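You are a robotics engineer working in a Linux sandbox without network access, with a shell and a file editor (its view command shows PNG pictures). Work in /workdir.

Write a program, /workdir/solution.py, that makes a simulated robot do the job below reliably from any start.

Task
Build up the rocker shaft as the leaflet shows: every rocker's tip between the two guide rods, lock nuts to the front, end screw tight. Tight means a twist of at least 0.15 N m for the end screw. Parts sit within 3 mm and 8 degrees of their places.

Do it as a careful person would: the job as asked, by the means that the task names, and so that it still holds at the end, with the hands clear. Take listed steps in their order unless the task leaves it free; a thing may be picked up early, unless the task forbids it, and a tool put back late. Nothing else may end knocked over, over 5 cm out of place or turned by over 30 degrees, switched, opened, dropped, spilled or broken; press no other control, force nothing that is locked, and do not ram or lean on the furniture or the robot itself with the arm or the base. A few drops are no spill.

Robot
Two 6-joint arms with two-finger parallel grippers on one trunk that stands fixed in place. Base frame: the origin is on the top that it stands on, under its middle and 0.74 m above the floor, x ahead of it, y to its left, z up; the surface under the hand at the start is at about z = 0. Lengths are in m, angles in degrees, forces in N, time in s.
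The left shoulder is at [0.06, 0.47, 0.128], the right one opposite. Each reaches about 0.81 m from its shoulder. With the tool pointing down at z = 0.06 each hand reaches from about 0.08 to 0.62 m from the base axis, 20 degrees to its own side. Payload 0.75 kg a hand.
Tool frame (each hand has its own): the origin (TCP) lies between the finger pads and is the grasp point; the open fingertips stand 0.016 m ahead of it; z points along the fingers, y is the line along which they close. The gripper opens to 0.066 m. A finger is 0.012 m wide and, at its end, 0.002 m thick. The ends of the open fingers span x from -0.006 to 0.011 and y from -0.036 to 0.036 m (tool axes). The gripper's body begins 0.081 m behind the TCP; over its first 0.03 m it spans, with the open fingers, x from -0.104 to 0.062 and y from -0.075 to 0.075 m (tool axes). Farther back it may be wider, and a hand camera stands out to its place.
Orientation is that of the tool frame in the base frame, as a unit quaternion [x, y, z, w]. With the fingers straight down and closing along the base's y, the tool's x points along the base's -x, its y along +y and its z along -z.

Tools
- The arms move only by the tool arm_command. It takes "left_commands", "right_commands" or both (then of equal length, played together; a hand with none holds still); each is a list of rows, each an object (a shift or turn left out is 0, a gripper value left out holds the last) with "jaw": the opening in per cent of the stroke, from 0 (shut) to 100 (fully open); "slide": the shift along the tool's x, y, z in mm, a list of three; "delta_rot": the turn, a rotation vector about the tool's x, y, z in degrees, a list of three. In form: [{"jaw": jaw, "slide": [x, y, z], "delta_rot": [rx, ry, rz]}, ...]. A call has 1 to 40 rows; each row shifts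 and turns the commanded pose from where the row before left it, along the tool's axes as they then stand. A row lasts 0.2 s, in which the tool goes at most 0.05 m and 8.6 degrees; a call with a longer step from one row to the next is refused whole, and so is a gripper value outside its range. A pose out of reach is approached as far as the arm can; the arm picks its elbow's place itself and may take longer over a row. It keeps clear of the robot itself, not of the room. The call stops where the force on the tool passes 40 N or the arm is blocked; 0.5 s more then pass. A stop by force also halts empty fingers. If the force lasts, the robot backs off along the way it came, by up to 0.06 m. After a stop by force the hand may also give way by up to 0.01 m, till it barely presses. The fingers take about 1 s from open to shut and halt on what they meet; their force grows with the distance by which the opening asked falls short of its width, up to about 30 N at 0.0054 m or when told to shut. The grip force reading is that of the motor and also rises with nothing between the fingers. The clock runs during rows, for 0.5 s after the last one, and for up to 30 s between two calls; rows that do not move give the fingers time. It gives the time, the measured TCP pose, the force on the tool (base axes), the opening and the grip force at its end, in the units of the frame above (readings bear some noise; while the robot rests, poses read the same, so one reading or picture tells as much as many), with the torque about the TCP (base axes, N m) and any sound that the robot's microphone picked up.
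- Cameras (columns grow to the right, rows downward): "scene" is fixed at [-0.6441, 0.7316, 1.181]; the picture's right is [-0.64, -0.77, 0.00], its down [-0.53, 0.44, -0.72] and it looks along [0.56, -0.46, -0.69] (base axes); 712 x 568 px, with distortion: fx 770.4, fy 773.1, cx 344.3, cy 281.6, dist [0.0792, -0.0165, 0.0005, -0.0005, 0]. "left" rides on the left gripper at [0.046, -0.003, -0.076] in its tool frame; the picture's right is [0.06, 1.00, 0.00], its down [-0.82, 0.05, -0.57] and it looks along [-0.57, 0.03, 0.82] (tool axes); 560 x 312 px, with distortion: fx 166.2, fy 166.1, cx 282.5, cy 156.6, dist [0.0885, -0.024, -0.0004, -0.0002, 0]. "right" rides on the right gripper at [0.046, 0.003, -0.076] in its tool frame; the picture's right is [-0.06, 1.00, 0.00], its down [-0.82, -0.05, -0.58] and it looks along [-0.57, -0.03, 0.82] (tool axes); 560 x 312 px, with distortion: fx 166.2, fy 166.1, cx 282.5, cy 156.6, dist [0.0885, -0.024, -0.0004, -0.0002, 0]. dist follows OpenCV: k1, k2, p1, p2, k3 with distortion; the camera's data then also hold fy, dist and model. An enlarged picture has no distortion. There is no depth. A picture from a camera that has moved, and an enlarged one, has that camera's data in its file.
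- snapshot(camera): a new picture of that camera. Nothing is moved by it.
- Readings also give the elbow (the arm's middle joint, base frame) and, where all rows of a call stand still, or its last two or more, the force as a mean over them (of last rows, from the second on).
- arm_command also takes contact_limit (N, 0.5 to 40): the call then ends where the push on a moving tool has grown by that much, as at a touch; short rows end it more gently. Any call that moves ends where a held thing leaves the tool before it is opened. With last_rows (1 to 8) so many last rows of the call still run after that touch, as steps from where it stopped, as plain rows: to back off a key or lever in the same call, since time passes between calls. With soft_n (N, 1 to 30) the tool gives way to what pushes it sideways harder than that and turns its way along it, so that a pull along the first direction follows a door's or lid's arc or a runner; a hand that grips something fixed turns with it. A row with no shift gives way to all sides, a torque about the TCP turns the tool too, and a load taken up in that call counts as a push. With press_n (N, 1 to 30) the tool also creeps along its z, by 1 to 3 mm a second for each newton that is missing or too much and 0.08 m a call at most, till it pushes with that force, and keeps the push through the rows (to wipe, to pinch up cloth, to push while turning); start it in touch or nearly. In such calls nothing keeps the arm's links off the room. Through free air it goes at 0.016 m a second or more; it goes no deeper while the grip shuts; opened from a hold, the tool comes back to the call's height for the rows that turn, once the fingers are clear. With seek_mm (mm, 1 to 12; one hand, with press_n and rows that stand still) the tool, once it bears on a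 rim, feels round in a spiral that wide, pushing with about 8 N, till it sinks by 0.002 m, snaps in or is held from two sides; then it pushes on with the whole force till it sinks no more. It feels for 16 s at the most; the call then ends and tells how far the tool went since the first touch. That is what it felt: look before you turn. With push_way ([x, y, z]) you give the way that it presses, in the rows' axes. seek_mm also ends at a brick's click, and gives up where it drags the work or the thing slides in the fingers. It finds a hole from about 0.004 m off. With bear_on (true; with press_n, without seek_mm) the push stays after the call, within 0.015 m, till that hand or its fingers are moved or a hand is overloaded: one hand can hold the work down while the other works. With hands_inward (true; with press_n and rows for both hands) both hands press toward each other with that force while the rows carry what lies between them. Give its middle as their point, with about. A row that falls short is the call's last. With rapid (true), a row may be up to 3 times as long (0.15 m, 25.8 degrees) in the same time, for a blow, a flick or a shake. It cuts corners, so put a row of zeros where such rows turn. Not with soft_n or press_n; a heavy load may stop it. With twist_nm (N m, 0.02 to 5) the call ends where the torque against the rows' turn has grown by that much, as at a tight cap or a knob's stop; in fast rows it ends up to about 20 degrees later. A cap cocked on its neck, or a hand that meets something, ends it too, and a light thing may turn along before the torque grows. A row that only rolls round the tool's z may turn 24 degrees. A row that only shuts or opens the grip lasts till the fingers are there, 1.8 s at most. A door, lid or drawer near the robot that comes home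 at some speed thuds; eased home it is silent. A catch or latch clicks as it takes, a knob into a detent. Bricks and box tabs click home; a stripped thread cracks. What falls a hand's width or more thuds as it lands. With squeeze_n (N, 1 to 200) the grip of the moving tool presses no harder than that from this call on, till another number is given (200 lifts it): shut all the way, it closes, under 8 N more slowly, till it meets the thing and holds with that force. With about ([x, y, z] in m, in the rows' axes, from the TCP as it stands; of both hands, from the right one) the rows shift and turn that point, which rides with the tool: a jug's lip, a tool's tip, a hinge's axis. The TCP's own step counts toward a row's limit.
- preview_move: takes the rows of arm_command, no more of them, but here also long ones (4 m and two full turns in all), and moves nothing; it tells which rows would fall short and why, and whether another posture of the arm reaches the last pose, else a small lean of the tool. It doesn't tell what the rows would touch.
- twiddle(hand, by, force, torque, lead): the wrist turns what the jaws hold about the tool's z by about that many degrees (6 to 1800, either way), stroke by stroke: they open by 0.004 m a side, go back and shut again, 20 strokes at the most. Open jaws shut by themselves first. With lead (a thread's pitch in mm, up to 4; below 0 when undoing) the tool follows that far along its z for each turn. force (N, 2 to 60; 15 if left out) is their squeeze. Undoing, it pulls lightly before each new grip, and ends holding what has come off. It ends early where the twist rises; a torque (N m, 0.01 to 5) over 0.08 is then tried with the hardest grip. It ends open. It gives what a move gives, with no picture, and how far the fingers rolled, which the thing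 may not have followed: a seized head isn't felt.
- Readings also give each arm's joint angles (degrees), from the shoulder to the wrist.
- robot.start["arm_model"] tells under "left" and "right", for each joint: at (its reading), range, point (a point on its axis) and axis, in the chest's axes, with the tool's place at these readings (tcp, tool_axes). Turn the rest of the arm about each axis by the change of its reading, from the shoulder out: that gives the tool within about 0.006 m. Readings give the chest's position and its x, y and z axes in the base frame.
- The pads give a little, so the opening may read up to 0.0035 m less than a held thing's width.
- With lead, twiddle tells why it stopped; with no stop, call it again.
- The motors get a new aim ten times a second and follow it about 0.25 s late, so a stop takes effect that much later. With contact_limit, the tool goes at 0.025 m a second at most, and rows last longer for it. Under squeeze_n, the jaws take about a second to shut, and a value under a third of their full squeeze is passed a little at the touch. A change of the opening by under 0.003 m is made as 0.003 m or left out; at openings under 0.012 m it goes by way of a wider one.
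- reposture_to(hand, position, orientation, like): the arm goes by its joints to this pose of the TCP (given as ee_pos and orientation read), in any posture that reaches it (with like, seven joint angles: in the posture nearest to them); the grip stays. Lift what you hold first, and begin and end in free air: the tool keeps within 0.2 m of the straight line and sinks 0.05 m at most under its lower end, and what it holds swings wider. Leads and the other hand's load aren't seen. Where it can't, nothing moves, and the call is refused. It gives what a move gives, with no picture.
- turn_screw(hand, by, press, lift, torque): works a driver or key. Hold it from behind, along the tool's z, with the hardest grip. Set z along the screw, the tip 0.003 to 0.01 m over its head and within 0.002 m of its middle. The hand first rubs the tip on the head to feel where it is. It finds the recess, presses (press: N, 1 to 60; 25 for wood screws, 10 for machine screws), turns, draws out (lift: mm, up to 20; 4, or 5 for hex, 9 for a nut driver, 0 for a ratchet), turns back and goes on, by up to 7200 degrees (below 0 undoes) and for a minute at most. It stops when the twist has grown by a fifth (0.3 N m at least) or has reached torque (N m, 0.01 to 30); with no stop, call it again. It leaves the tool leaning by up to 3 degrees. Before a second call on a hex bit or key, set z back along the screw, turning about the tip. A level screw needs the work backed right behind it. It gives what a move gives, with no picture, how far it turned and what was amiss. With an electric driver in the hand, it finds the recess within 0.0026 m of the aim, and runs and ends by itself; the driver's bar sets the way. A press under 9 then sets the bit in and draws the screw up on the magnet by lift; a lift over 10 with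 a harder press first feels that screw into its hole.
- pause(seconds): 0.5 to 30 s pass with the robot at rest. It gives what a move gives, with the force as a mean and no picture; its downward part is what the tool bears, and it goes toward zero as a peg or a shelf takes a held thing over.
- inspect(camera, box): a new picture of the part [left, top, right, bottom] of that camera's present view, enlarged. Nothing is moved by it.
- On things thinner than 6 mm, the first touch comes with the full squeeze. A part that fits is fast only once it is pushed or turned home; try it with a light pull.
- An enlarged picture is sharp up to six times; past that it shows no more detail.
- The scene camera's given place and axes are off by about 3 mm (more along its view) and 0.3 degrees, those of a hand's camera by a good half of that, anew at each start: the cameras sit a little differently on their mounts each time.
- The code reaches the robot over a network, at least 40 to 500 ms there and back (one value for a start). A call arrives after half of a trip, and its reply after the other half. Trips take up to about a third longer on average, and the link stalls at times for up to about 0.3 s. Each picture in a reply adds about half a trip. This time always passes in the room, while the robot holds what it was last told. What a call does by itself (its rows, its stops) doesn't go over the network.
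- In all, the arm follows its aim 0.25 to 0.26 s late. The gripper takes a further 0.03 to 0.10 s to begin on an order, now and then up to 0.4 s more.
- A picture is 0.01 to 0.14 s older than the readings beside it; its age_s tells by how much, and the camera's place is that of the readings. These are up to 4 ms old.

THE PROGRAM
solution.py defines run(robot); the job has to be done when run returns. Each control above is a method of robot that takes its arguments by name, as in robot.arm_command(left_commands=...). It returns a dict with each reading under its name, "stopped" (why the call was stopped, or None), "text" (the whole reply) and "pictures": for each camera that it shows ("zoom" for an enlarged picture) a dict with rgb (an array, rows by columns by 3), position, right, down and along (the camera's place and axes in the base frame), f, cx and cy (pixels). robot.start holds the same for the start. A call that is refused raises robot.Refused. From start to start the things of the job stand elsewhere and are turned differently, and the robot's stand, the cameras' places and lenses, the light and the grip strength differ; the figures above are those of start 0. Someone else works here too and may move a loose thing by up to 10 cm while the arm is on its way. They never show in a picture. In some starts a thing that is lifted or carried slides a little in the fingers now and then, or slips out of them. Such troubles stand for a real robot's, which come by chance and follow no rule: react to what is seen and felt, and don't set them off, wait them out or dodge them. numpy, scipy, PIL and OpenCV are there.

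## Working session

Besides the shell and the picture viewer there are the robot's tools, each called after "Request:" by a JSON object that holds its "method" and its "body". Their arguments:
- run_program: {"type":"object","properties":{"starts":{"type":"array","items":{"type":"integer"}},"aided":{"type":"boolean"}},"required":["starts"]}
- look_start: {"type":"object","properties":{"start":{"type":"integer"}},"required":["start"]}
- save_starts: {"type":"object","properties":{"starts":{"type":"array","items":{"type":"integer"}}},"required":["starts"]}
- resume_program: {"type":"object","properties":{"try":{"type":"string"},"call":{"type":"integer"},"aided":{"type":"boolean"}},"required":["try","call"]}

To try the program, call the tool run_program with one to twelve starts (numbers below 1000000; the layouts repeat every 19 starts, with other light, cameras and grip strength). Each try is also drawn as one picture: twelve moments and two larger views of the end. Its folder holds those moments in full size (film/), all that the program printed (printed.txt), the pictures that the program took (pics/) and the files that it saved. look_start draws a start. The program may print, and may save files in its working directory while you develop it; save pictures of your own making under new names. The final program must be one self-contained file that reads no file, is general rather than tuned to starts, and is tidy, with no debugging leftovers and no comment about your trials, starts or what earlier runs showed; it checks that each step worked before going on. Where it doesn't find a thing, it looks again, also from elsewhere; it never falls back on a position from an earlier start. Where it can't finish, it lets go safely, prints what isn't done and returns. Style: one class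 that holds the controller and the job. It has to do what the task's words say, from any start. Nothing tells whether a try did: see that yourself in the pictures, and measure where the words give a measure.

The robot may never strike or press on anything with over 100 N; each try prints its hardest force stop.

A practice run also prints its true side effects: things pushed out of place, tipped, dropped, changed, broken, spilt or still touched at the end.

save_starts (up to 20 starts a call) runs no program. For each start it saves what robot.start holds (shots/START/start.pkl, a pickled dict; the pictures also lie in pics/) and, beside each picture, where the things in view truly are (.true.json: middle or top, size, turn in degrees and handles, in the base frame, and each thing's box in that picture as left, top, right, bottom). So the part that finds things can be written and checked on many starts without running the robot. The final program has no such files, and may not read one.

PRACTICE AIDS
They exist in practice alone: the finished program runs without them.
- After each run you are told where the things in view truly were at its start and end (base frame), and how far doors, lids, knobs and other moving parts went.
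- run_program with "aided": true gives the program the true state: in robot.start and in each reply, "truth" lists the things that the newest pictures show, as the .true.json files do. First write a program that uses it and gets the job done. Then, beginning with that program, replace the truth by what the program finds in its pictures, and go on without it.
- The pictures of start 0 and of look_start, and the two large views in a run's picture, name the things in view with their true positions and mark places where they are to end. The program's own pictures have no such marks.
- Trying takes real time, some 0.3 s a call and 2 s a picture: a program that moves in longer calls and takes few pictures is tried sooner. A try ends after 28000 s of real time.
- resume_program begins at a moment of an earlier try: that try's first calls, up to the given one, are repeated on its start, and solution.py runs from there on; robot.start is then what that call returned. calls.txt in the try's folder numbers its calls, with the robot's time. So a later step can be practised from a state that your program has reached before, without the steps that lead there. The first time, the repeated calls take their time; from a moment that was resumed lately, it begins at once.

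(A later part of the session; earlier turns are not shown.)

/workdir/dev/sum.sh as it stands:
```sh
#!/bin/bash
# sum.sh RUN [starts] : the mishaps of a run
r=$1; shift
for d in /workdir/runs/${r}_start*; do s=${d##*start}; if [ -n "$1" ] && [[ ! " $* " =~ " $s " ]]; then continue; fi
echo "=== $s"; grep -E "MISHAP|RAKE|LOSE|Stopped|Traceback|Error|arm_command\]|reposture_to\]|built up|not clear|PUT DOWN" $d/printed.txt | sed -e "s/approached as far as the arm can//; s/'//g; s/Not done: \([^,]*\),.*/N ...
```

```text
[818 t=1413 v241] MARK clear_hands

start 317: the program ran to its end; ended at 1892 s after 1247 calls; force stops 0; side effects: none; picture: runs/053_start317/film.png
truly, at the start (base frame, m): thrust collar middle [0.216, 0.138, 0.005], turned 108.0 degrees; exhaust rocker middle [0.255, -0.285, 0.008], turned 118.0 degrees; shaft pedestal middle [0.32, 0.167, 0.01], turned 56.0 degrees; intake rocker middle [0.296, -0.138, 0.008], turned 130.0 degrees; spacer sleeve middle [0.214, 0.253, 0.01], turned 96.0 degrees; intake rocker middle [0.2, -0.182, 0.008], turned 80.0 degrees; shaft pedestal middle [0.2, 0.196, 0.01], turned 73.0 degrees; exhaust rocker middle [0.14, -0.301, 0.008], turned 94.0 degrees; spacer sleeve middle [0.076, 0.183, 0.01], turned 97.0 degrees; exhaust rocker middle [0.05, -0.298, 0.008], turned 71.0 degrees; shaft pedestal middle [-0.086, 0.077, 0.01], turned 119.0 degrees; intake rocker middle [0.109, -0.185, 0.008], turned 77.0 degrees; thrust collar middle [0.033, 0.087, 0.005], turned 86.0 degrees; shaft end cap middle [0.091, 0.248, 0.006], turned 125.0 degrees; end screw middle [0.241, 0.32, 0.031], turned 83.0 degrees; hex key middle [0.172, 0.329, 0.048], turned 83.0 degrees
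truly, at the end (base frame, m): thrust collar middle [0.15, -0.005, 0.041], turned -120.0 degrees; exhaust rocker middle [0.152, 0.001, 0.054], turned 87.0 degrees; shaft pedestal middle [0.143, -0.005, 0.072], turned 92.0 degrees; intake rocker middle [0.152, 0.001, 0.09], turned 85.0 degrees; spacer sleeve middle [0.15, -0.005, 0.108], turned -116.0 degrees; intake rocker middle [0.151, 0.001, 0.126], turned 89.0 degrees; shaft pedestal middle [0.143, -0.005, 0.144], turned 89.0 degrees; exhaust rocker middle [0.151, 0.001, 0.162], turned 89.0 degrees; spacer sleeve middle [0.15, -0.005, 0.18], turned -54.0 degrees; exhaust rocker middle [0.151, 0.001, 0.198], turned 90.0 degrees; shaft pedestal middle [0.143, -0.005, 0.216], turned 92.0 degrees; intake rocker middle [0.151, 0.001, 0.234], turned 90.0 degrees; thrust collar middle [0.15, -0.005, 0.247], turned 179.0 degrees; shaft end cap middle [0.15, -0.005, 0.259], turned -138.0 degrees; end screw middle [0.15, -0.005, 0.26], turned 153.0 degrees; hex key middle [0.168, 0.327, 0.048], turned 83.0 degrees
 v456]  jaws 0 F=[0.8, 1.3, 1.2] T=[-0.08, -0.05, -0.04] w=15.6 g=5.7
[1238 t=1879 v456]  nudge z 25.5 err [ 0.64 -0.77 -0.33 -0.35  0.52  0.59] F=[0.2, -2.1, 3.8] T=[0.16, 0.08, -0.08] w=15.6 g=5.3
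[1239 t=1880 v456]  nudge z 19.0 err [ 0.35 -1.54 -0.71 -1.22  0.22  0.67] F=[-2.5, 0.8, 1.8] T=[0.1, -0.09, 0.1] w=15.6 g=6.0
[1240 t=1881 v456]  nudge z 12.5 err [ 0.48 -0.52 -0.05 -0.49  0.38  0.47] F=[-0.7, -0.1, 3.5] T=[0.12, 0.06, -0.12] w=15.6 g=5.8
[1241 t=1883 v456]  nudge z 6.0 err [-0.45  0.34 -0.96 -0.32  0.32  0.14] F=[-1.5, -1.7, 3.5] T=[0.14, -0.03, 0.0] w=15.6 g=5.6
[1242 t=1884 v456]  jaws 36 F=[0.6, -5.1, -0.6] T=[0.0, 0.09, 0.01] w=35.5 g=0.0
[1244 t=1886 v457]  track key ok p [162.08 326.75   5.46] axis [-0.21 -0.53] yaw 82.4 agree 0.98   jig [141.84  -6.31]
[1244 t=1886 v457]  track block ok p [162.22 326.84  -0.  ] axis [ 0.01 -0.01] yaw 83.0 agree 0.96   jig [141.84  -6.31]
The rocker shaft is built up and its end screw is tight.
[1244 t=1886 v457] MARK clear_hands

start 318: the program ran to its end; ended at 1495 s after 808 calls; force stops 0; side effects: none; picture: runs/053_start318/film.png
truly, at the start (base frame, m): thrust collar middle [0.126, -0.041, 0.005], turned -74.0 degrees; exhaust rocker middle [0.063, 0.267, 0.008], turned -77.0 degrees; shaft pedestal middle [0.069, -0.111, 0.01], turned -93.0 degrees; intake rocker middle [0.071, 0.145, 0.008], turned -103.0 degrees; spacer sleeve middle [0.198, -0.132, 0.01], turned -68.0 degrees; intake rocker middle [0.308, 0.09, 0.008], turned -61.0 degrees; shaft pedestal middle [0.364, -0.054, 0.01], turned -67.0 degrees; exhaust rocker middle [0.183, 0.219, 0.008], turned -54.0 degrees; spacer sleeve middle [0.135, -0.149, 0.01], turned -116.0 degrees; exhaust rocker middle [0.236, 0.349, 0.008], turned -64.0 degrees; shaft pedestal middle [0.273, -0.149, 0.01], turned -60.0 degrees; intake rocker middle [0.273, 0.244, 0.008], turned -109.0 degrees; thrust collar middle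 [0.301, -0.052, 0.005], turned -68.0 degrees; shaft end cap middle [0.21, -0.194, 0.006], turned -118.0 degrees; end screw middle [0.09, -0.303, 0.031], turned -67.0 degrees; hex key middle [0.155, -0.276, 0.048], turned -67.0 degrees
truly, at the end (base frame, m): thrust collar middle [0.2, 0.055, 0.247], turned -105.0 degrees; exhaust rocker middle [0.199, 0.049, 0.198], turned -90.0 degrees; shaft pedestal middle [0.207, 0.055, 0.216], turned -91.0 degrees; intake rocker middle [0.199, 0.049, 0.234], turned -90.0 degrees; spacer sleeve middle [0.2, 0.055, 0.108], turned 173.0 degrees; intake rocker middle [0.198, 0.049, 0.126], turned -95.0 degrees; shaft pedestal middle [0.207, 0.056, 0.072], turned -87.0 degrees; exhaust rocker middle [0.199, 0.049, 0.054], turned -85.0 degrees; spacer sleeve middle [0.2, 0.055, 0.18], turned 107.0 degrees; exhaust rocker middle [0.199, 0.049, 0.162], turned -85.0 degrees; shaft pedestal middle [0.207, 0.055, 0.144], turned -90.0 degrees; intake rocker middle [0.199, 0.049, 0.09], turned -86.0 degrees; thrust collar middle [0.2, 0.055, 0.041], turned -120.0 degrees; shaft end cap middle [0.2, 0.055, 0.259], turned 80.0 degrees; end screw middle [0.2, 0.055, 0.26], turned 171.0 degrees; hex key middle [0.155, -0.277, 0.048], turned -65.0 degrees
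474 v229]  jaws 0 F=[0.8, -0.6, 4.1] T=[-0.02, 0.21, 0.0] w=15.6 g=6.4
[799 t=1475 v229]  nudge z 25.5 err [-0.08  0.52  0.41  0.28  0.13 -0.05] F=[-1.4, 2.1, 5.1] T=[-0.09, 0.15, 0.05] w=15.6 g=5.7
[800 t=1476 v229]  nudge z 19.0 err [ 2.15  0.45  0.37  0.7  -0.67 -0.65] F=[1.9, -2.4, 3.8] T=[-0.07, 0.18, -0.04] w=15.6 g=6.3
[801 t=1478 v229]  nudge z 12.5 err [ 1.04  0.21  0.14  0.85  0.18 -0.44] F=[0.6, -1.1, 4.1] T=[0.02, 0.17, 0.07] w=15.6 g=6.0
[802 t=1479 v229]  nudge z 6.0 err [-1.43  0.18  0.03  0.38 -0.41 -1.41] F=[-0.7, 1.6, 3.6] T=[-0.09, -0.08, -0.1] w=15.6 g=6.2
[803 t=1481 v229]  jaws 36 F=[-1.3, -0.5, 0.0] T=[0.07, -0.08, 0.0] w=35.6 g=0.0
[805 t=1484 v230]  track key ok p [ 149.66 -278.56    5.63] axis [ 0.42 -0.68] yaw -65.3 agree 0.97   jig [197.18  52.16]
[805 t=1484 v230]  track block ok p [ 150.1  -278.55    0.  ] axis [-0.  0.] yaw -67.4 agree 0.96   jig [197.18  52.16]
The rocker shaft is built up and its end screw is tight.
[805 t=1484 v230] MARK clear_hands

start 319: the program ran to its end; ended at 1179 s after 770 calls; force stops 0; side effects: none; picture: runs/053_start319/film.png
truly, at the start (base frame, m): thrust collar middle [0.062, -0.059, 0.005], turned -69.0 degrees; shaft pedestal middle [0.084, -0.129, 0.01], turned -100.0 degrees; intake rocker middle [0.142, 0.2, 0.008], turned -87.0 degrees; spacer sleeve middle [0.093, -0.239, 0.01], turned -95.0 degrees; intake rocker middle [0.084, 0.07, 0.008], turned -77.0 degrees; shaft pedestal middle [0.343, -0.018, 0.01], turned -101.0 degrees; exhaust rocker middle [0.199, 0.305, 0.008], turned -54.0 degrees; spacer sleeve middle [0.343, -0.149, 0.01], turned -101.0 degrees; exhaust rocker middle [0.276, 0.296, 0.008], turned -84.0 degrees; shaft pedestal middle [0.408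, -0.091, 0.01], turned -59.0 degrees; intake rocker middle [0.212, 0.187, 0.008], turned -80.0 degrees; thrust collar middle [0.294, 0.039, 0.005], turned -102.0 degrees; shaft end cap middle [0.395, -0.156, 0.006], turned -53.0 degrees; end screw middle [0.159, -0.31, 0.031], turned -85.0 degrees; hex key middle [0.229, -0.303, 0.048], turned -85.0 degrees; leaflet middle [0.445, 0.409, 0.133], turned -95.0 degrees
truly, at the end (base frame, m): thrust collar middle [0.2, 0.055, 0.041], turned -150.0 degrees; exhaust rocker middle [0.199, 0.049, 0.162], turned -85.0 degrees; shaft pedestal middle [0.207, 0.055, 0.216], turned -89.0 degrees; intake rocker middle [0.199, 0.049, 0.126], turned -86.0 degrees; spacer sleeve middle [0.2, 0.055, 0.18], turned 140.0 degrees; intake rocker middle [0.199, 0.049, 0.234], turned -90.0 degrees; shaft pedestal middle [0.207, 0.055, 0.144], turned -92.0 degrees; exhaust rocker middle [0.199, 0.049, 0.198], turned -90.0 degrees; spacer sleeve middle [0.2, 0.055, 0.108], turned 115.0 degrees; exhaust rocker middle [0.199, 0.049, 0.054], turned -85.0 degrees; shaft pedestal middle [0.206, 0.055, 0.072], turned -94.0 degrees; intake rocker middle [0.199, 0.049, 0.09], turned -85.0 degrees; thrust collar middle [0.2, 0.055, 0.247], turned -16.0 degrees; shaft end cap middle [0.2, 0.055, 0.259], turned 134.0 degrees; end screw middle [0.2, 0.055, 0.26], turned 87.0 degrees; hex key middle [0.229, -0.305, 0.048], turned -84.0 degrees
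1160 v211]  jaws 0 F=[-0.9, 1.6, 0.1] T=[0.0, -0.1, -0.15] w=15.5 g=7.1
[761 t=1161 v211]  nudge z 25.5 err [ 0.13  0.29 -0.85  0.7  -0.08  0.09] F=[5.0, -1.0, 0.9] T=[-0.07, 0.08, 0.07] w=15.5 g=6.6
[762 t=1162 v211]  nudge z 19.0 err [ 1.38  0.3   1.51  0.67 -1.3  -0.62] F=[-0.7, 0.2, 3.3] T=[-0.07, 0.11, 0.02] w=15.5 g=7.6
[763 t=1163 v211]  nudge z 12.5 err [-0.36  1.09 -0.47  0.58 -0.32  0.68] F=[6.3, 1.8, -0.5] T=[0.02, 0.2, 0.02] w=15.5 g=6.9
[764 t=1165 v211]  nudge z 6.0 err [-0.13 -0.09  0.16  0.1  -0.96 -0.5 ] F=[-0.5, -0.4, 6.1] T=[-0.16, 0.08, 0.01] w=15.5 g=6.5
[765 t=1167 v211]  jaws 36 F=[-3.5, -0.3, 0.8] T=[-0.02, -0.1, -0.1] w=35.5 g=0.1
[767 t=1169 v212]  track key ok p [ 227.69 -307.08    5.75] axis [-0.08 -0.91] yaw -84.6 agree 0.98   jig [203.41  51.29]
[767 t=1169 v212]  track block ok p [ 227.63 -307.02    0.  ] axis [-0. -0.] yaw -85.5 agree 1.00   jig [203.41  51.29]
The rocker shaft is built up and its end screw is tight.
[767 t=1169 v212] MARK clear_hands

start 320: the program ran to its end; ended at 1257 s after 811 calls; force stops 0; side effects: none; picture: runs/053_start320/film.png
truly, at the start (base frame, m): thrust collar middle [0.15, -0.005, 0.005], turned -119.0 degrees; exhaust rocker middle [0.074, 0.184, 0.008], turned -116.0 degrees; shaft pedestal middle [0.092, -0.095, 0.01], turned -84.0 degrees; intake rocker middle [0.087, 0.083, 0.008], turned -102.0 degrees; spacer sleeve middle [0.079, -0.257, 0.01], turned -69.0 degrees; intake rocker middle [0.208, 0.153, 0.008], turned -115.0 degrees; shaft pedestal middle [0.171, -0.184, 0.01], turned -94.0 degrees; exhaust rocker middle [0.195, 0.283, 0.008], turned -96.0 degrees; spacer sleeve middle [0.17, -0.238, 0.01], turned -98.0 degrees; exhaust rocker middle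 [0.253, 0.252, 0.008], turned -97.0 degrees; shaft pedestal middle [0.48, -0.109, 0.01], turned -58.0 degrees; intake rocker middle [0.375, 0.079, 0.008], turned -85.0 degrees; thrust collar middle [0.226, -0.126, 0.005], turned -108.0 degrees; shaft end cap middle [0.275, -0.21, 0.006], turned -52.0 degrees; end screw middle [0.29, -0.388, 0.031], turned -68.0 degrees; hex key middle [0.355, -0.361, 0.048], turned -68.0 degrees
truly, at the end (base frame, m): thrust collar middle [0.25, 0.005, 0.247], turned -134.0 degrees; exhaust rocker middle [0.249, -0.001, 0.198], turned -91.0 degrees; shaft pedestal middle [0.257, 0.005, 0.144], turned -92.0 degrees; intake rocker middle [0.249, -0.001, 0.234], turned -90.0 degrees; spacer sleeve middle [0.25, 0.005, 0.18], turned 167.0 degrees; intake rocker middle [0.249, -0.001, 0.09], turned -86.0 degrees; shaft pedestal middle [0.257, 0.005, 0.072], turned -92.0 degrees; exhaust rocker middle [0.249, -0.001, 0.162], turned -90.0 degrees; spacer sleeve middle [0.25, 0.005, 0.108], turned 100.0 degrees; exhaust rocker middle [0.249, -0.001, 0.054], turned -89.0 degrees; shaft pedestal middle [0.257, 0.005, 0.216], turned 89.0 degrees; intake rocker middle [0.248, -0.001, 0.126], turned -95.0 degrees; thrust collar middle [0.25, 0.005, 0.041], turned 180.0 degrees; shaft end cap middle [0.25, 0.005, 0.259], turned 178.0 degrees; end screw middle [0.25, 0.005, 0.26], turned 2.0 degrees; hex key middle [0.354, -0.362, 0.048], turned -71.0 degrees
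t=1238 v220]  jaws 0 F=[-4.5, 0.8, 1.5] T=[0.04, 0.01, -0.07] w=23.2 g=8.0
[802 t=1240 v220]  nudge z 25.5 err [ 1.78  0.77  0.24  0.08 -1.29  1.32] F=[-3.9, 0.8, 1.5] T=[0.12, 0.07, 0.12] w=23.2 g=7.2
[803 t=1241 v220]  nudge z 19.0 err [ 1.71  0.21 -1.09 -0.21 -1.6   1.04] F=[-1.8, 0.5, 2.5] T=[-0.09, 0.27, -0.06] w=23.2 g=7.4
[804 t=1242 v220]  nudge z 12.5 err [ 1.19  0.3  -1.72 -0.27 -0.63  1.53] F=[11.2, 0.8, -3.2] T=[-0.05, 0.2, -0.06] w=23.2 g=7.1
[805 t=1243 v220]  nudge z 6.0 err [ 2.37  0.13 -0.17 -0.63 -1.38  1.46] F=[-2.4, -0.1, 2.0] T=[0.09, 0.06, 0.08] w=23.2 g=7.6
[806 t=1244 v220]  jaws 36 F=[4.3, 1.3, 2.4] T=[0.06, 0.11, 0.06] w=36.3 g=0.1
[808 t=1247 v221]  track key ok p [ 352.19 -361.28    4.79] axis [-0.17  0.69] yaw -68.7 agree 0.76   jig [247.82   4.36]
[808 t=1247 v221]  track block ok p [ 351.87 -360.68   -0.01] axis [0. 0.] yaw -67.7 agree 0.99   jig [247.82   4.36]
The rocker shaft is built up and its end screw is tight.
[808 t=1247 v221] MARK clear_hands

start 321: the program ran to its end; ended at 1311 s after 864 calls; force stops 0; side effects: none; picture: runs/053_start321/film.png
truly, at the start (base frame, m): thrust collar middle [0.162, -0.062, 0.005], turned -107.0 degrees; exhaust rocker middle [0.089, 0.305, 0.008], turned -60.0 degrees; shaft pedestal middle [0.095, -0.142, 0.01], turned -122.0 degrees; intake rocker middle [0.047, 0.182, 0.008], turned -92.0 degrees; spacer sleeve middle [0.131, -0.215, 0.01], turned -107.0 degrees; intake rocker middle [0.326, 0.09, 0.008], turned -91.0 degrees; shaft pedestal middle [0.318, -0.04, 0.01], turned -78.0 degrees; exhaust rocker middle [0.185, 0.303, 0.008], turned -109.0 degrees; spacer sleeve middle [0.236, -0.177, 0.01], turned -82.0 degrees; exhaust rocker middle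 [0.316, 0.323, 0.008], turned -91.0 degrees; shaft pedestal middle [0.334, -0.116, 0.01], turned -75.0 degrees; intake rocker middle [0.411, 0.076, 0.008], turned -129.0 degrees; thrust collar middle [0.239, -0.061, 0.005], turned -91.0 degrees; shaft end cap middle [0.184, -0.131, 0.006], turned -105.0 degrees; end screw middle [0.193, -0.317, 0.031], turned -76.0 degrees; hex key middle [0.261, -0.3, 0.048], turned -76.0 degrees
truly, at the end (base frame, m): thrust collar middle [0.2, 0.055, 0.247], turned -165.0 degrees; exhaust rocker middle [0.199, 0.049, 0.198], turned -90.0 degrees; shaft pedestal middle [0.207, 0.055, 0.216], turned -89.0 degrees; intake rocker middle [0.199, 0.049, 0.234], turned -91.0 degrees; spacer sleeve middle [0.2, 0.055, 0.18], turned 106.0 degrees; intake rocker middle [0.199, 0.049, 0.09], turned -85.0 degrees; shaft pedestal middle [0.207, 0.055, 0.144], turned -90.0 degrees; exhaust rocker middle [0.199, 0.049, 0.162], turned -85.0 degrees; spacer sleeve middle [0.2, 0.055, 0.108], turned 152.0 degrees; exhaust rocker middle [0.199, 0.049, 0.054], turned -86.0 degrees; shaft pedestal middle [0.207, 0.055, 0.072], turned -92.0 degrees; intake rocker middle [0.198, 0.049, 0.126], turned -93.0 degrees; thrust collar middle [0.2, 0.055, 0.041], turned 150.0 degrees; shaft end cap middle [0.2, 0.054, 0.259], turned 119.0 degrees; end screw middle [0.2, 0.055, 0.26], turned 85.0 degrees; hex key middle [0.262, -0.303, 0.048], turned -75.0 degrees
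230]  jaws 0 F=[0.1, -2.2, -2.4] T=[0.04, -0.16, -0.03] w=23.1 g=7.4
[854 t=1291 v230]  nudge z 25.5 err [-0.57  1.09 -0.76 -0.03 -0.45  0.68] F=[6.3, -0.9, 2.0] T=[-0.13, -0.04, 0.21] w=23.1 g=7.5
[855 t=1292 v230]  nudge z 19.0 err [-4.22  3.34  1.72  0.91 -0.75  0.45] F=[3.4, 0.0, 2.8] T=[0.1, 0.17, 0.04] w=23.1 g=7.4
[856 t=1294 v230]  nudge z 12.5 err [-2.47  0.35 -0.68  0.48 -0.44 -0.45] F=[1.3, 1.3, 3.9] T=[-0.03, 0.03, 0.04] w=23.1 g=7.5
[857 t=1295 v230]  nudge z 6.0 err [-2.1   1.   -1.47  0.95  0.27  0.75] F=[7.4, 0.5, 1.7] T=[-0.05, -0.05, 0.17] w=23.1 g=7.3
[858 t=1296 v230]  jaws 36 F=[-1.0, 0.2, -1.4] T=[0.06, -0.06, -0.11] w=36.2 g=0.1
[860 t=1299 v231]  track key ok p [ 262.99 -300.47    5.09] axis [-0.32  0.05] yaw -76.4 agree 0.66   jig [201.82  55.07]
[860 t=1299 v231]  track block ok p [ 262.18 -300.28   -0.  ] axis [ 0.01 -0.  ] yaw -77.2 agree 0.68   jig [201.82  55.07]
The rocker shaft is built up and its end screw is tight.
[860 t=1299 v231] MARK clear_hands
```

```bash
cd /workdir; dev/sum.sh 053 | cut -c1-150; awk '/MARK mount 1 /{on=1} on' runs/053_start307/printed.txt | head -48 | cut -c1-200
```

```text
=== 304
[235 t=396 v82] LOSE intake [164.34 149.64  -0.  ]
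[235 t=396 v82] LOSE intake [164.34 149.64  -0.  ]
[235 t=396 v82] MISHAP the intake is no longer where it was [mount, fetch, take_or_rake, pick, approach, approach, look]
[385 t=627 v126] PUT DOWN
[392 t=638 v128] RAKE [130.74   0.     0.  ] exhaust [ 25.23 168.28] yaw -78 left cost 3.1 0 lean 36 head -100 [ 71.19  10.64 127.81  41.27  61.18  45
[396 t=644 v130] LOSE exhaust [ 25.23 168.28   0.  ]
[396 t=644 v130] MISHAP the exhaust is no longer where it was [mount, fetch, take_or_rake, rake, approach, approach, look]
[401 t=649 v133] RAKE [130.74   0.     0.  ] exhaust [ 24.68 167.64] yaw -77 left cost 3.1 0 lean 36 head -100 [ 71.23  10.54 127.95  41.43  60.96  45
[411 t=670 v136] LOSE exhaust [155.59 167.82   0.  ]
[455 t=737 v151] PUT DOWN
   [653 arm_command] stopped in row 1 (left hand): the held thing left the tool; the commanded pose is now the measured one stopped in row 1 (left han
The rocker shaft is built up and its end screw is tight.
=== 307
   [76 arm_command] stopped in row 4 (right hand): the held thing left the tool; the commanded pose is now the measured one stopped in row 4 (right ha
[76 t=124 v32] MISHAP the arm was stopped [mount, thread, nudge, nudge]
[134 t=216 v45] MISHAP the collar is not on its seat [check_seat]
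[146 t=250 v49] MISHAP the collar is not on its seat [check_seat]
Stopped: the collar is not on its seat. ND the check of part 1
=== 312
[428 t=711 v128] PUT DOWN
[478 t=787 v143] PUT DOWN
[511 t=843 v153] LOSE intake [285.22 228.12  -0.  ]
[511 t=843 v153] LOSE intake [285.22 228.12  -0.  ]
[511 t=843 v153] MISHAP the intake is no longer where it was [mount, fetch, take_or_rake, pick, approach, approach, look]
The rocker shaft is built up and its end screw is tight.
=== 313
   [554 arm_command] stopped in row 9 (left hand): the held thing left the tool; the commanded pose is now the measured one stopped in row 9 (left han
The rocker shaft is built up and its end screw is tight.
=== 314
   [367 arm_command] stopped in row 8 (right hand): the held thing left the tool; the commanded pose is now the measured one stopped in row 8 (right h
[367 t=620 v114] MISHAP the arm was stopped [mount, fetch, take_or_rake, pick, draw_up, shift]
[368 t=620 v114] LOSE sleeve [ 226.87 -135.32   39.81]
[386 t=647 v123] PUT DOWN
[393 t=666 v124] LOSE sleeve [ 294.31 -125.62   21.81]
[435 t=743 v139] PUT DOWN
   [696 arm_command] stopped in row 6 (right hand): the held thing left the tool; the commanded pose is now the measured one stopped in row 6 (right h
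[696 t=1174 v206] MISHAP the arm was stopped [set_key, pick, draw_up, shift]
[697 t=1175 v206] LOSE key [ 151.29 -316.39   28.13]
The rocker shaft is built up and its end screw is tight.
=== 315
[95 t=152 v39] PUT DOWN
[163 t=247 v58] PUT DOWN
[467 t=698 v141] RAKE [113.23  65.37   0.  ] exhaust [-10.28 187.88] yaw -100 left cost 9.1 0 lean -46 head 110 [  73.84    8.19  139.36   54.84   58.
[483 t=737 v144] LOSE exhaust [103.1  253.76   0.01]
The rocker shaft is built up and its end screw is tight.
=== 316
[342 t=652 v115] PUT DOWN
[417 t=778 v137] PUT DOWN
[518 t=937 v168] LOSE collar [98.3  -3.69 -0.01]
[518 t=937 v168] LOSE collar [98.3  -3.69 -0.01]
[518 t=937 v168] MISHAP the collar is no longer where it was [mount, fetch, take_or_rake, pick, approach, approach, look]
The rocker shaft is built up and its end screw is tight.
=== 317
[206 t=348 v72] MISHAP the intake is not on its seat [check_seat]
[343 t=560 v111] PUT DOWN
   [399 arm_command] stopped in row 5 (left hand): the held thing left the tool; the commanded pose is now the measured one stopped in row 5 (left han
[399 t=648 v127] MISHAP the arm was stopped on its way [mount, thread, travel]
[400 t=649 v127] LOSE sleeve [ 69.44 179.17 117.68]
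[423 t=674 v140] MISHAP the fingers did not catch the sleeve [mount, fetch, take_or_rake, pick]
[432 t=683 v143] MISHAP the fingers did not catch the sleeve [mount, fetch, take_or_rake, pick]
[434 t=692 v144] LOSE collar [24.61 85.08 -0.  ]
[435 t=692 v145] LOSE sleeve [17.63 84.06 -0.01]
[435 t=692 v145] MISHAP the sleeve is no longer where it was [mount, fetch, take_or_rake, pick, approach, approach, look]
[445 t=709 v149] RAKE [ 33.84 126.29   0.  ] sleeve [-55.82  95.54] yaw 153 left cost 13.4 0 lean 0 head 25 [  73.14   15.76  127.68   76.72   63.1  -
[455 t=732 v152] LOSE sleeve [-22.7  221.86  12.98]
[537 t=820 v205] RAKE [ 28.45 -28.45   0.  ] sleeve [-69.5  107.15] yaw -2 left cost 12.9 0 lean 22 head 13 [  72.8    12.64  132.91   71.09   67.47 -
[546 t=836 v208] LOSE sleeve [-41.23  79.02  12.97]
[610 t=914 v246] RAKE [92.45 92.45  0.  ] sleeve [-49.66  87.13] yaw -47 left cost 13.1 0 lean 4 head 25 [  73.43   18.3   122.76   72.2    66.39 -135
[696 t=1030 v296] PUT DOWN
[703 t=1049 v297] LOSE sleeve [295.56 175.49  -0.42]
[798 t=1191 v327] RAKE [113.23  65.37   0.  ] pedestal [-87.64  78.91] yaw 119 left cost 16.1 0 lean -75 head -110 [  73.93   28.04  116.54   71.03   
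[807 t=1212 v330] LOSE pedestal [ 25.58 144.28  -0.01]
   [933 arm_command] stopped in row 7 (left hand): the held thing left the tool; the commanded pose is now the measured one stopped in row 7 (left han
[933 t=1398 v378] MISHAP the arm was stopped [mount, fetch, take_or_rake, pick, draw_up, shift]
[934 t=1398 v378] LOSE collar [ 5.67 78.01 35.67]
   [1117 arm_command] stopped in row 7 (right hand): the held thing left the tool; the commanded pose is now the measured one stopped in row 7 (right 
The rocker shaft is built up and its end screw is tight.
=== 318
[42 t=90 v24] LOSE collar [297.65 -55.49  -0.  ]
[42 t=90 v24] LOSE collar [297.65 -55.49  -0.  ]
[42 t=90 v24] MISHAP the collar is no longer where it was [mount, fetch, take_or_rake, pick, approach, approach, look]
   [58 arm_command] stopped in row 6 (right hand): the held thing left the tool; the commanded pose is now the measured one stopped in row 6 (right ha
[58 t=118 v31] MISHAP the arm was stopped on its way [mount, thread, travel]
[59 t=119 v31] LOSE collar [121.2  -43.81 132.97]
[348 t=648 v117] PUT DOWN
[424 t=793 v140] PUT DOWN
The rocker shaft is built up and its end screw is tight.
=== 319
[373 t=574 v122] PUT DOWN
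[438 t=663 v141] RAKE [10.41 38.86  0.  ] intake [88.08 73.39] yaw -78 left cost 11.0 0 lean 36 head -40 [ 73.64   8.57 131.56  62.33  28.31  72.49]
[450 t=689 v144] LOSE intake [ 98.35 112.26   0.01]
The rocker shaft is built up and its end screw is tight.
=== 320
   [137 arm_command] stopped in row 6 (right hand): the held thing left the tool; the commanded pose is now the measured one stopped in row 6 (right h
[137 t=214 v52] MISHAP the arm was stopped on its way [mount, thread, travel]
[138 t=215 v52] LOSE pedestal [408.02 -54.73 136.18]
[452 t=693 v146] PUT DOWN
   [619 arm_command] stopped in row 9 (left hand): the held thing left the tool; the commanded pose is now the measured one stopped in row 9 (left han
   [720 arm_command] stopped in row 1 (left hand): the held thing left the tool; the commanded pose is now the measured one stopped in row 1 (left han
The rocker shaft is built up and its end screw is tight.
=== 321
[83 t=142 v35] LOSE exhaust [318.88 329.64  -0.  ]
[83 t=142 v35] LOSE exhaust [318.88 329.64  -0.  ]
[83 t=142 v35] MISHAP the exhaust is no longer where it was [mount, fetch, take_or_rake, pick, approach, approach, look]
[454 t=687 v135] PUT DOWN
[496 t=753 v148] PUT DOWN
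   [707 arm_command] stopped in row 9 (left hand): the held thing left the tool; the commanded pose is now the measured one stopped in row 9 (left han
The rocker shaft is built up and its end screw is tight.
```

```bash
cd /workdir; awk '/^\[6[0-9] /{on=1} on' runs/053_start307/printed.txt | head -62 | cut -c1-185; echo; grep -E "NEW|FACE|LAND|PICK pedestal|LOSE|MARK mount" runs/053_start320/printed.txt | tail -n +16 | cut -c1-150 | head -40
```

```text
[60 t=107 v29]  settle [-0.92  0.77  0.82  0.2   0.34 -0.08] -> [-0.57  0.74  1.71  0.12  0.02  0.18] 3 moves
[61 t=107 v30]  track collar ok p [202.38  56.28 261.77] axis [0.15 0.14] yaw -150.5 agree 0.88 inhand [-1.71  1.2  20.19] jig [201.97  56.89]
[64 t=110 v30]  settle [-0.41  0.61  1.86  0.14 -0.15 -0.01] -> [-1.13  0.59 -0.03 -0.    0.52  0.01] 3 moves
[65 t=110 v31]  track collar ok p [203.    56.26 263.46] axis [-0.58 -0.1 ] yaw -150.5 agree 0.85 inhand [-1.69  1.22 20.22] jig [201.97  56.89]
[67 t=113 v31]  settle [-1.04  0.63  0.17 -0.1   0.58  0.06] -> [0.01 0.06 2.17 0.05 0.02 0.25] 2 moves
[68 t=113 v32]  track collar ok p [202.03  57.07 261.31] axis [-0.03 -0.1 ] yaw -150.6 agree 0.84 inhand [-1.59  1.23 20.3 ] jig [201.97  56.89]
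[69 t=114 v32]  nudge z 251.6 err [-0.56 -0.74 -3.18 -0.1   0.22  0.04] F=[1.6, 4.5, 11.2] T=[-0.28, 0.09, -0.05] w=26.2 g=28.3
[70 t=116 v32]  jaws 0 F=[0.7, -1.2, 4.6] T=[-0.03, 0.05, 0.06] w=26.7 g=7.1
[71 t=117 v32]  nudge z 245.1 err [-0.28 -2.2  -5.09 -0.18  0.1   0.19] F=[0.0, -0.2, 7.5] T=[-0.09, 0.11, 0.1] w=27.0 g=5.3
[72 t=118 v32]  nudge z 241.3 err [-0.19 -2.52 -8.7  -1.17  0.64  0.11] F=[5.0, 14.5, 8.4] T=[-0.12, 0.14, 0.01] w=26.7 g=5.1
[73 t=120 v32]  nudge z 241.0 err [-0.26 -2.5  -8.9  -1.45  0.64  0.46] F=[4.6, 12.2, 8.6] T=[-0.09, 0.04, 0.12] w=26.7 g=5.0
[74 t=121 v32]  nudge z 240.9 err [-0.3  -0.2  -3.6  -0.35  0.19  0.5 ] F=[1.7, 3.1, 7.1] T=[0.14, -0.02, 0.01] w=27.0 g=5.9
[75 t=123 v32]  nudge z 235.6 err [-0.36 -1.97 -2.74 -0.69  0.26  0.29] F=[-0.5, 1.9, 7.6] T=[-0.13, 0.05, -0.09] w=26.7 g=5.1
   [76 arm_command] stopped in row 4 (right hand): the held thing left the tool; the commanded pose is now the measured one stopped in row 4 (right hand): the held thing left the tool; 
[76 t=124 v32] MISHAP the arm was stopped ['mount', 'thread', 'nudge', 'nudge']
[77 t=125 v32]  jaws 0 F=[0.3, 1.0, -0.4] T=[-0.01, 0.06, 0.02] w=22.5 g=25.5
[80 t=131 v32]  jaws 0 F=[-4.8, -14.9, -9.1] T=[0.13, -0.02, 0.06] w=22.5 g=25.9
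[81 t=131 v33]  track collar ok p [201.73  59.81 296.3 ] axis [-1.1  -2.21] yaw -150.3 agree 0.55 inhand [-2.43  0.16 20.5 ] jig [201.95  56.9 ]
Trying again: the arm was stopped
[83 t=133 v34]  track collar ok p [203.44  57.92 280.26] axis [-0.27  0.12] yaw -149.8 agree 0.55 inhand [-2.53  0.2  20.56] jig [201.95  56.9 ]
[84 t=134 v34]  slide [201.94  49.63 283.03] err [-1.58 -0.66 -0.45 -0.06  0.19  0.19] F=[3.9, 15.8, 6.5] T=[-0.17, 0.05, -0.04] w=22.5 g=25.7
[85 t=134 v35]  track collar ok p [203.5   57.48 264.08] axis [-0.3   0.15] yaw -150.0 agree 0.58 inhand [-2.69  0.23 20.5 ] jig [201.94  56.89]
[88 t=138 v35]  settle [-1.56 -0.59 -0.45  0.15  0.3   0.09] -> [ 1.14  2.    3.5   0.8  -0.49 -0.11] 3 moves
[89 t=138 v36]  track collar ok p [200.75  55.04 260.42] axis [0.27 0.15] yaw -149.8 agree 0.74 inhand [-2.68  0.26 20.62] jig [201.95  56.89]
[92 t=141 v36]  settle [ 1.2   1.86  3.21  0.15 -0.27 -0.09] -> [-0.43 -0.99 -0.6  -0.67  0.06 -0.  ] 3 moves
[93 t=141 v37]  track collar ok p [202.77  57.8  264.03] axis [ 0.07 -0.82] yaw -149.9 agree 0.54 inhand [-2.57  0.26 20.72] jig [201.97  56.9 ]
[96 t=145 v37]  settle [-0.8  -0.9  -0.4  -0.82 -0.07 -0.  ] -> [ 0.29  0.56 -0.28  0.18 -0.18 -0.3 ] 3 moves
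[97 t=145 v38]  track collar ok p [201.39  56.55 264.07] axis [-0.07 -0.13] yaw -149.7 agree 0.67 inhand [-2.57  0.31 20.78] jig [201.96  56.9 ]
[98 t=147 v38]  nudge z 251.6 err [ 0.9  -0.21  1.39  0.44 -0.15 -0.45] F=[1.6, 3.7, 4.9] T=[-0.18, 0.09, -0.07] w=22.5 g=25.7
[99 t=148 v38]  jaws 0 F=[1.0, -1.9, 1.0] T=[0.15, 0.0, 0.08] w=23.0 g=6.9
[100 t=150 v38]  nudge z 240.4 err [ 1.32 -0.04 -1.07 -0.21 -0.18  0.43] F=[6.4, 14.6, 5.4] T=[-0.12, 0.04, 0.09] w=23.0 g=6.7
[101 t=151 v38]  nudge z 232.5 err [-0.62 -1.11 -0.37 -0.13  0.09  0.36] F=[4.2, 16.3, 5.1] T=[-0.11, 0.05, -0.05] w=23.0 g=6.7
[102 t=153 v38]  nudge z 224.0 err [-0.18 -1.01 -5.78 -0.31 -0.05  0.26] F=[1.9, 8.9, 2.8] T=[0.11, 0.09, -0.07] w=22.7 g=5.1
[103 t=154 v38]  nudge z 224.0 err [-0.02 -0.81 -3.07 -0.23  0.06  0.13] F=[3.2, 15.3, 6.5] T=[-0.09, 0.21, -0.04] w=22.5 g=4.4
[104 t=155 v38]  nudge z 224.0 err [-0.12 -0.42 -2.36 -0.22  0.08  0.05] F=[3.7, 14.2, 7.7] T=[-0.14, 0.15, -0.02] w=22.2 g=3.4
[104 t=155 v38] LIFT namespace(hand='left', side=np.float64(1.0), under=0, opening=21, skew=0, leans=(50, 50), bottom=54.0)
[105 t=157 v38]  jaws 21 F=[-0.9, -1.7, -0.6] T=[0.0, -0.1, 0.14] w=21.5 g=0.1
[108 t=163 v39]  slide [201.56  88.76 201.66] err [-2.4  -0.78 -0.01  0.22  0.17 -0.29] F=[-2.5, 7.6, -1.9] T=[0.04, 0.01, -0.2] w=21.5 g=0.1
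[111 t=166 v39]  settle [-2.4  -0.78 -0.01  0.22  0.17 -0.29] -> [ 1.08 -0.21  1.39 -0.03 -0.03  0.25] 3 moves
[113 t=167 v40]  slide [201.43  74.77 201.66] err [ 0.99  1.26 -1.53  0.17 -0.05  0.24] F=[-3.0, 7.3, -1.5] T=[0.06, 0.07, -0.19] w=21.5 g=0.4
[115 t=169 v40]  settle [ 0.99  1.26 -1.53  0.17 -0.05  0.24] -> [ 0.81  0.66  0.22 -0.51  0.12 -0.18] 2 moves
[116 t=171 v40]  jaws 31.2 F=[-0.3, 1.3, -0.6] T=[0.01, 0.05, 0.0] w=31.2 g=0.0
[123 t=182 v42]  slide [201.3  109.75  61.5 ] err [-1.46  1.4  -0.98  0.26 -0.33  0.24] F=[3.9, -6.6, -3.7] T=[0.07, 0.03, 0.3] w=22.0 g=0.0
[123 t=182 v42] MARK check_seat 
[124 t=182 v43]  track collar GONE p [201.43  57.11  36.03] axis [0. 0.] yaw -149.9 agree 0.37   jig [201.3   57.09]
[126 t=189 v43]  jaws 66.0 F=[-0.6, -0.2, -0.5] T=[-0.12, 0.08, 0.07] w=66.0 g=0.1
[128 t=194 v44]  track collar GONE p [201.3   57.09  36.06] axis [0. 0.] yaw -149.9 agree 0.42   jig [201.45  56.97]
[130 t=201 v44]  jaws 66.0 F=[2.4, 1.5, 1.9] T=[-0.03, 0.11, -0.2] w=65.5 g=0.1
[134 t=216 v45]  track collar GONE p [201.45  56.97  36.06] axis [0. 0.] yaw -149.9 agree 0.38   jig [201.36  57.01]
[134 t=216 v45] MISHAP the collar is not on its seat ['check_seat']
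Trying again: the collar is not on its seat
[135 t=216 v46]  track collar unseen p [201.36  57.01  36.06] axis [0. 0.] yaw -149.9 agree 0.00   jig [201.36  57.01]
[138 t=231 v47]  track collar GONE p [201.36  57.01  36.09] axis [0. 0.] yaw -149.9 agree 0.36   jig [201.32  56.99]
[142 t=240 v48]  track collar GONE p [201.32  56.99  36.09] axis [0. 0.] yaw -149.9 agree 0.10   jig [201.53  57.02]
[146 t=250 v49]  track collar GONE p [201.53  57.02  36.09] axis [0. 0.] yaw -149.9 agree 0.37   jig [201.36  56.99]
[146 t=250 v49] MISHAP the collar is not on its seat ['check_seat']
Trying again: the collar is not on its seat
[147 t=250 v50]  track collar GONE p [201.36  56.99  36.09] axis [0. 0.] yaw -149.9 agree 0.44   jig [201.34  56.97]
[151 t=260 v51]  track collar GONE p [201.34  56.97  36.12] axis [0. 0.] yaw -149.9 agree 0.21   jig [201.42  56.92]
[156 t=280 v52]  track collar GONE p [201.42  56.92  36.12] axis [0. 0.] yaw -149.9 agree 0.36   jig [201.31  56.93]
[156 t=280 v52] MISHAP the collar is not on its seat ['check_seat']
Trying again: the collar is not on its seat

[35 t=67 v18] NEW block [ 278.75 -391.67    0.  ] 114 
[35 t=67 v18] NEW screw [ 287.08 -388.26   36.  ] -68 
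[35 t=67 v18] NEW key [ 351.87 -361.75    6.  ] -68 
[41 t=72 v23] MARK mount 1
[75 t=125 v34] MARK mount 2
[125 t=193 v48] MARK mount 3
[125 t=193 v48] PICK pedestal [ 471.34 -113.72] yaw -58 right cost 0.9 62.5 lean 30 head 180 [29.62 46.25 61.86 31.13 73.76 78.03]
[138 t=215 v52] LOSE pedestal [408.02 -54.73 136.18]
[150 t=229 v60] NEW pedestal [531.54 -51.31   0.  ] 108 
[152 t=229 v62] PICK pedestal [ 161.53 -184.19] yaw -94 right cost 2.9 62.5 lean 24 head 180 [ 63.2   -7.04 146.16  26.79  18.35 133.8 ]
[187 t=283 v73] MARK mount 4
[230 t=345 v85] MARK mount 5
[268 t=407 v95] MARK mount 6
[311 t=483 v107] MARK mount 7
[311 t=483 v107] PICK pedestal [ 83.17 -95.15] yaw -84 right cost 4.6 66.0 lean 30 head -146 [ 71.97   8.89 127.63  46.52  33.76  85.05]
[347 t=532 v118] MARK mount 8
[384 t=588 v128] MARK mount 9
[408 t=628 v135] MARK mount 10
[434 t=666 v142] MARK mount 11
[434 t=666 v142] PICK pedestal [531.44 -51.12] yaw 106 right cost 2.5 62.5 lean 30 head -0 [ 32.46  57.55  39.97  29.72  73.33 100.19]
[459 t=707 v148] PICK pedestal [ 320.09 -150.02] yaw -120 right cost 2.5 62.5 lean 24 head 180 [ 47.83   8.94 124.77  12.18  21.03 157.97]
[488 t=748 v157] MARK mount 12
[518 t=791 v165] MARK mount 13
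[547 t=835 v174] MARK mount 14
```

```bash
cd /workdir/dev; python3 show.py 053_start307 4 0.62 post 31 32 33 35 37 38 39 40; cp ../v/a.png ../v/b.png; python3 show.py 053_start320 3 0.8 raw 49 50 63 64 143 144 145 149 150; grep -n "upside_down" -B3 -A22 src/c_find.py | head -120
```

```text
108-            return False
109-        self.adopt(view, best)
110-        if kind in (*ROCKERS, 'cap') and not best.body.lies:
111:            best.body.toppled = self.upside_down(view, best.body)
112-        if best.body.toppled is None:
113-            self.forget(best.body)
114-        return self.knows(best.body)
115-
116:    def upside_down(self, view, part):
117-        """Goes by the side of a rocker's dark nut, or by the recess under the cap; None if that is hidden."""
118-        if part.kind == 'cap':
119-            marks = level(circle(9.3), part.form.height)
120-        else:
121-            marks = np.array(list(product((-27.5, -24.5, -21.5), (-12.5, -11.5, 11.5, 12.5), [13.5])))
122-        if not self.visible(view, part.p + marks @ part.R.T, part).all():
123-            return None
124-        pixels = self.project(view, part.p + marks @ part.R.T)
125-        if part.kind == 'cap':
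126-            spokes = pixels - pixels.mean(0)
127-            lengths = np.linalg.norm(spokes, axis=1, keepdims=True)
128-            return bool(np.median(measure_edges(view.smooth, pixels, spokes / lengths, lengths.mean() / 8)[1]) > 0.4)
129-        contrast = np.log(sample(view.rgb, pixels).mean(1) + 4) @ np.sign(marks[:, 1]) / 6
130-        return bool(contrast < 0) if abs(contrast) > 0.5 else None
131-
132-    def detect(self, view):
133-        """Takes the parts that are new in this picture into the model.
134-
135-        A part that was first seen half hidden may have been mistaken, so a full view overrules that.
136-        """
137-        for pixel in self.round_spots(view):
138-            spot, kinds = self.on_level(view, pixel, 14), self.kinds_by_colour(view, pixel)
```

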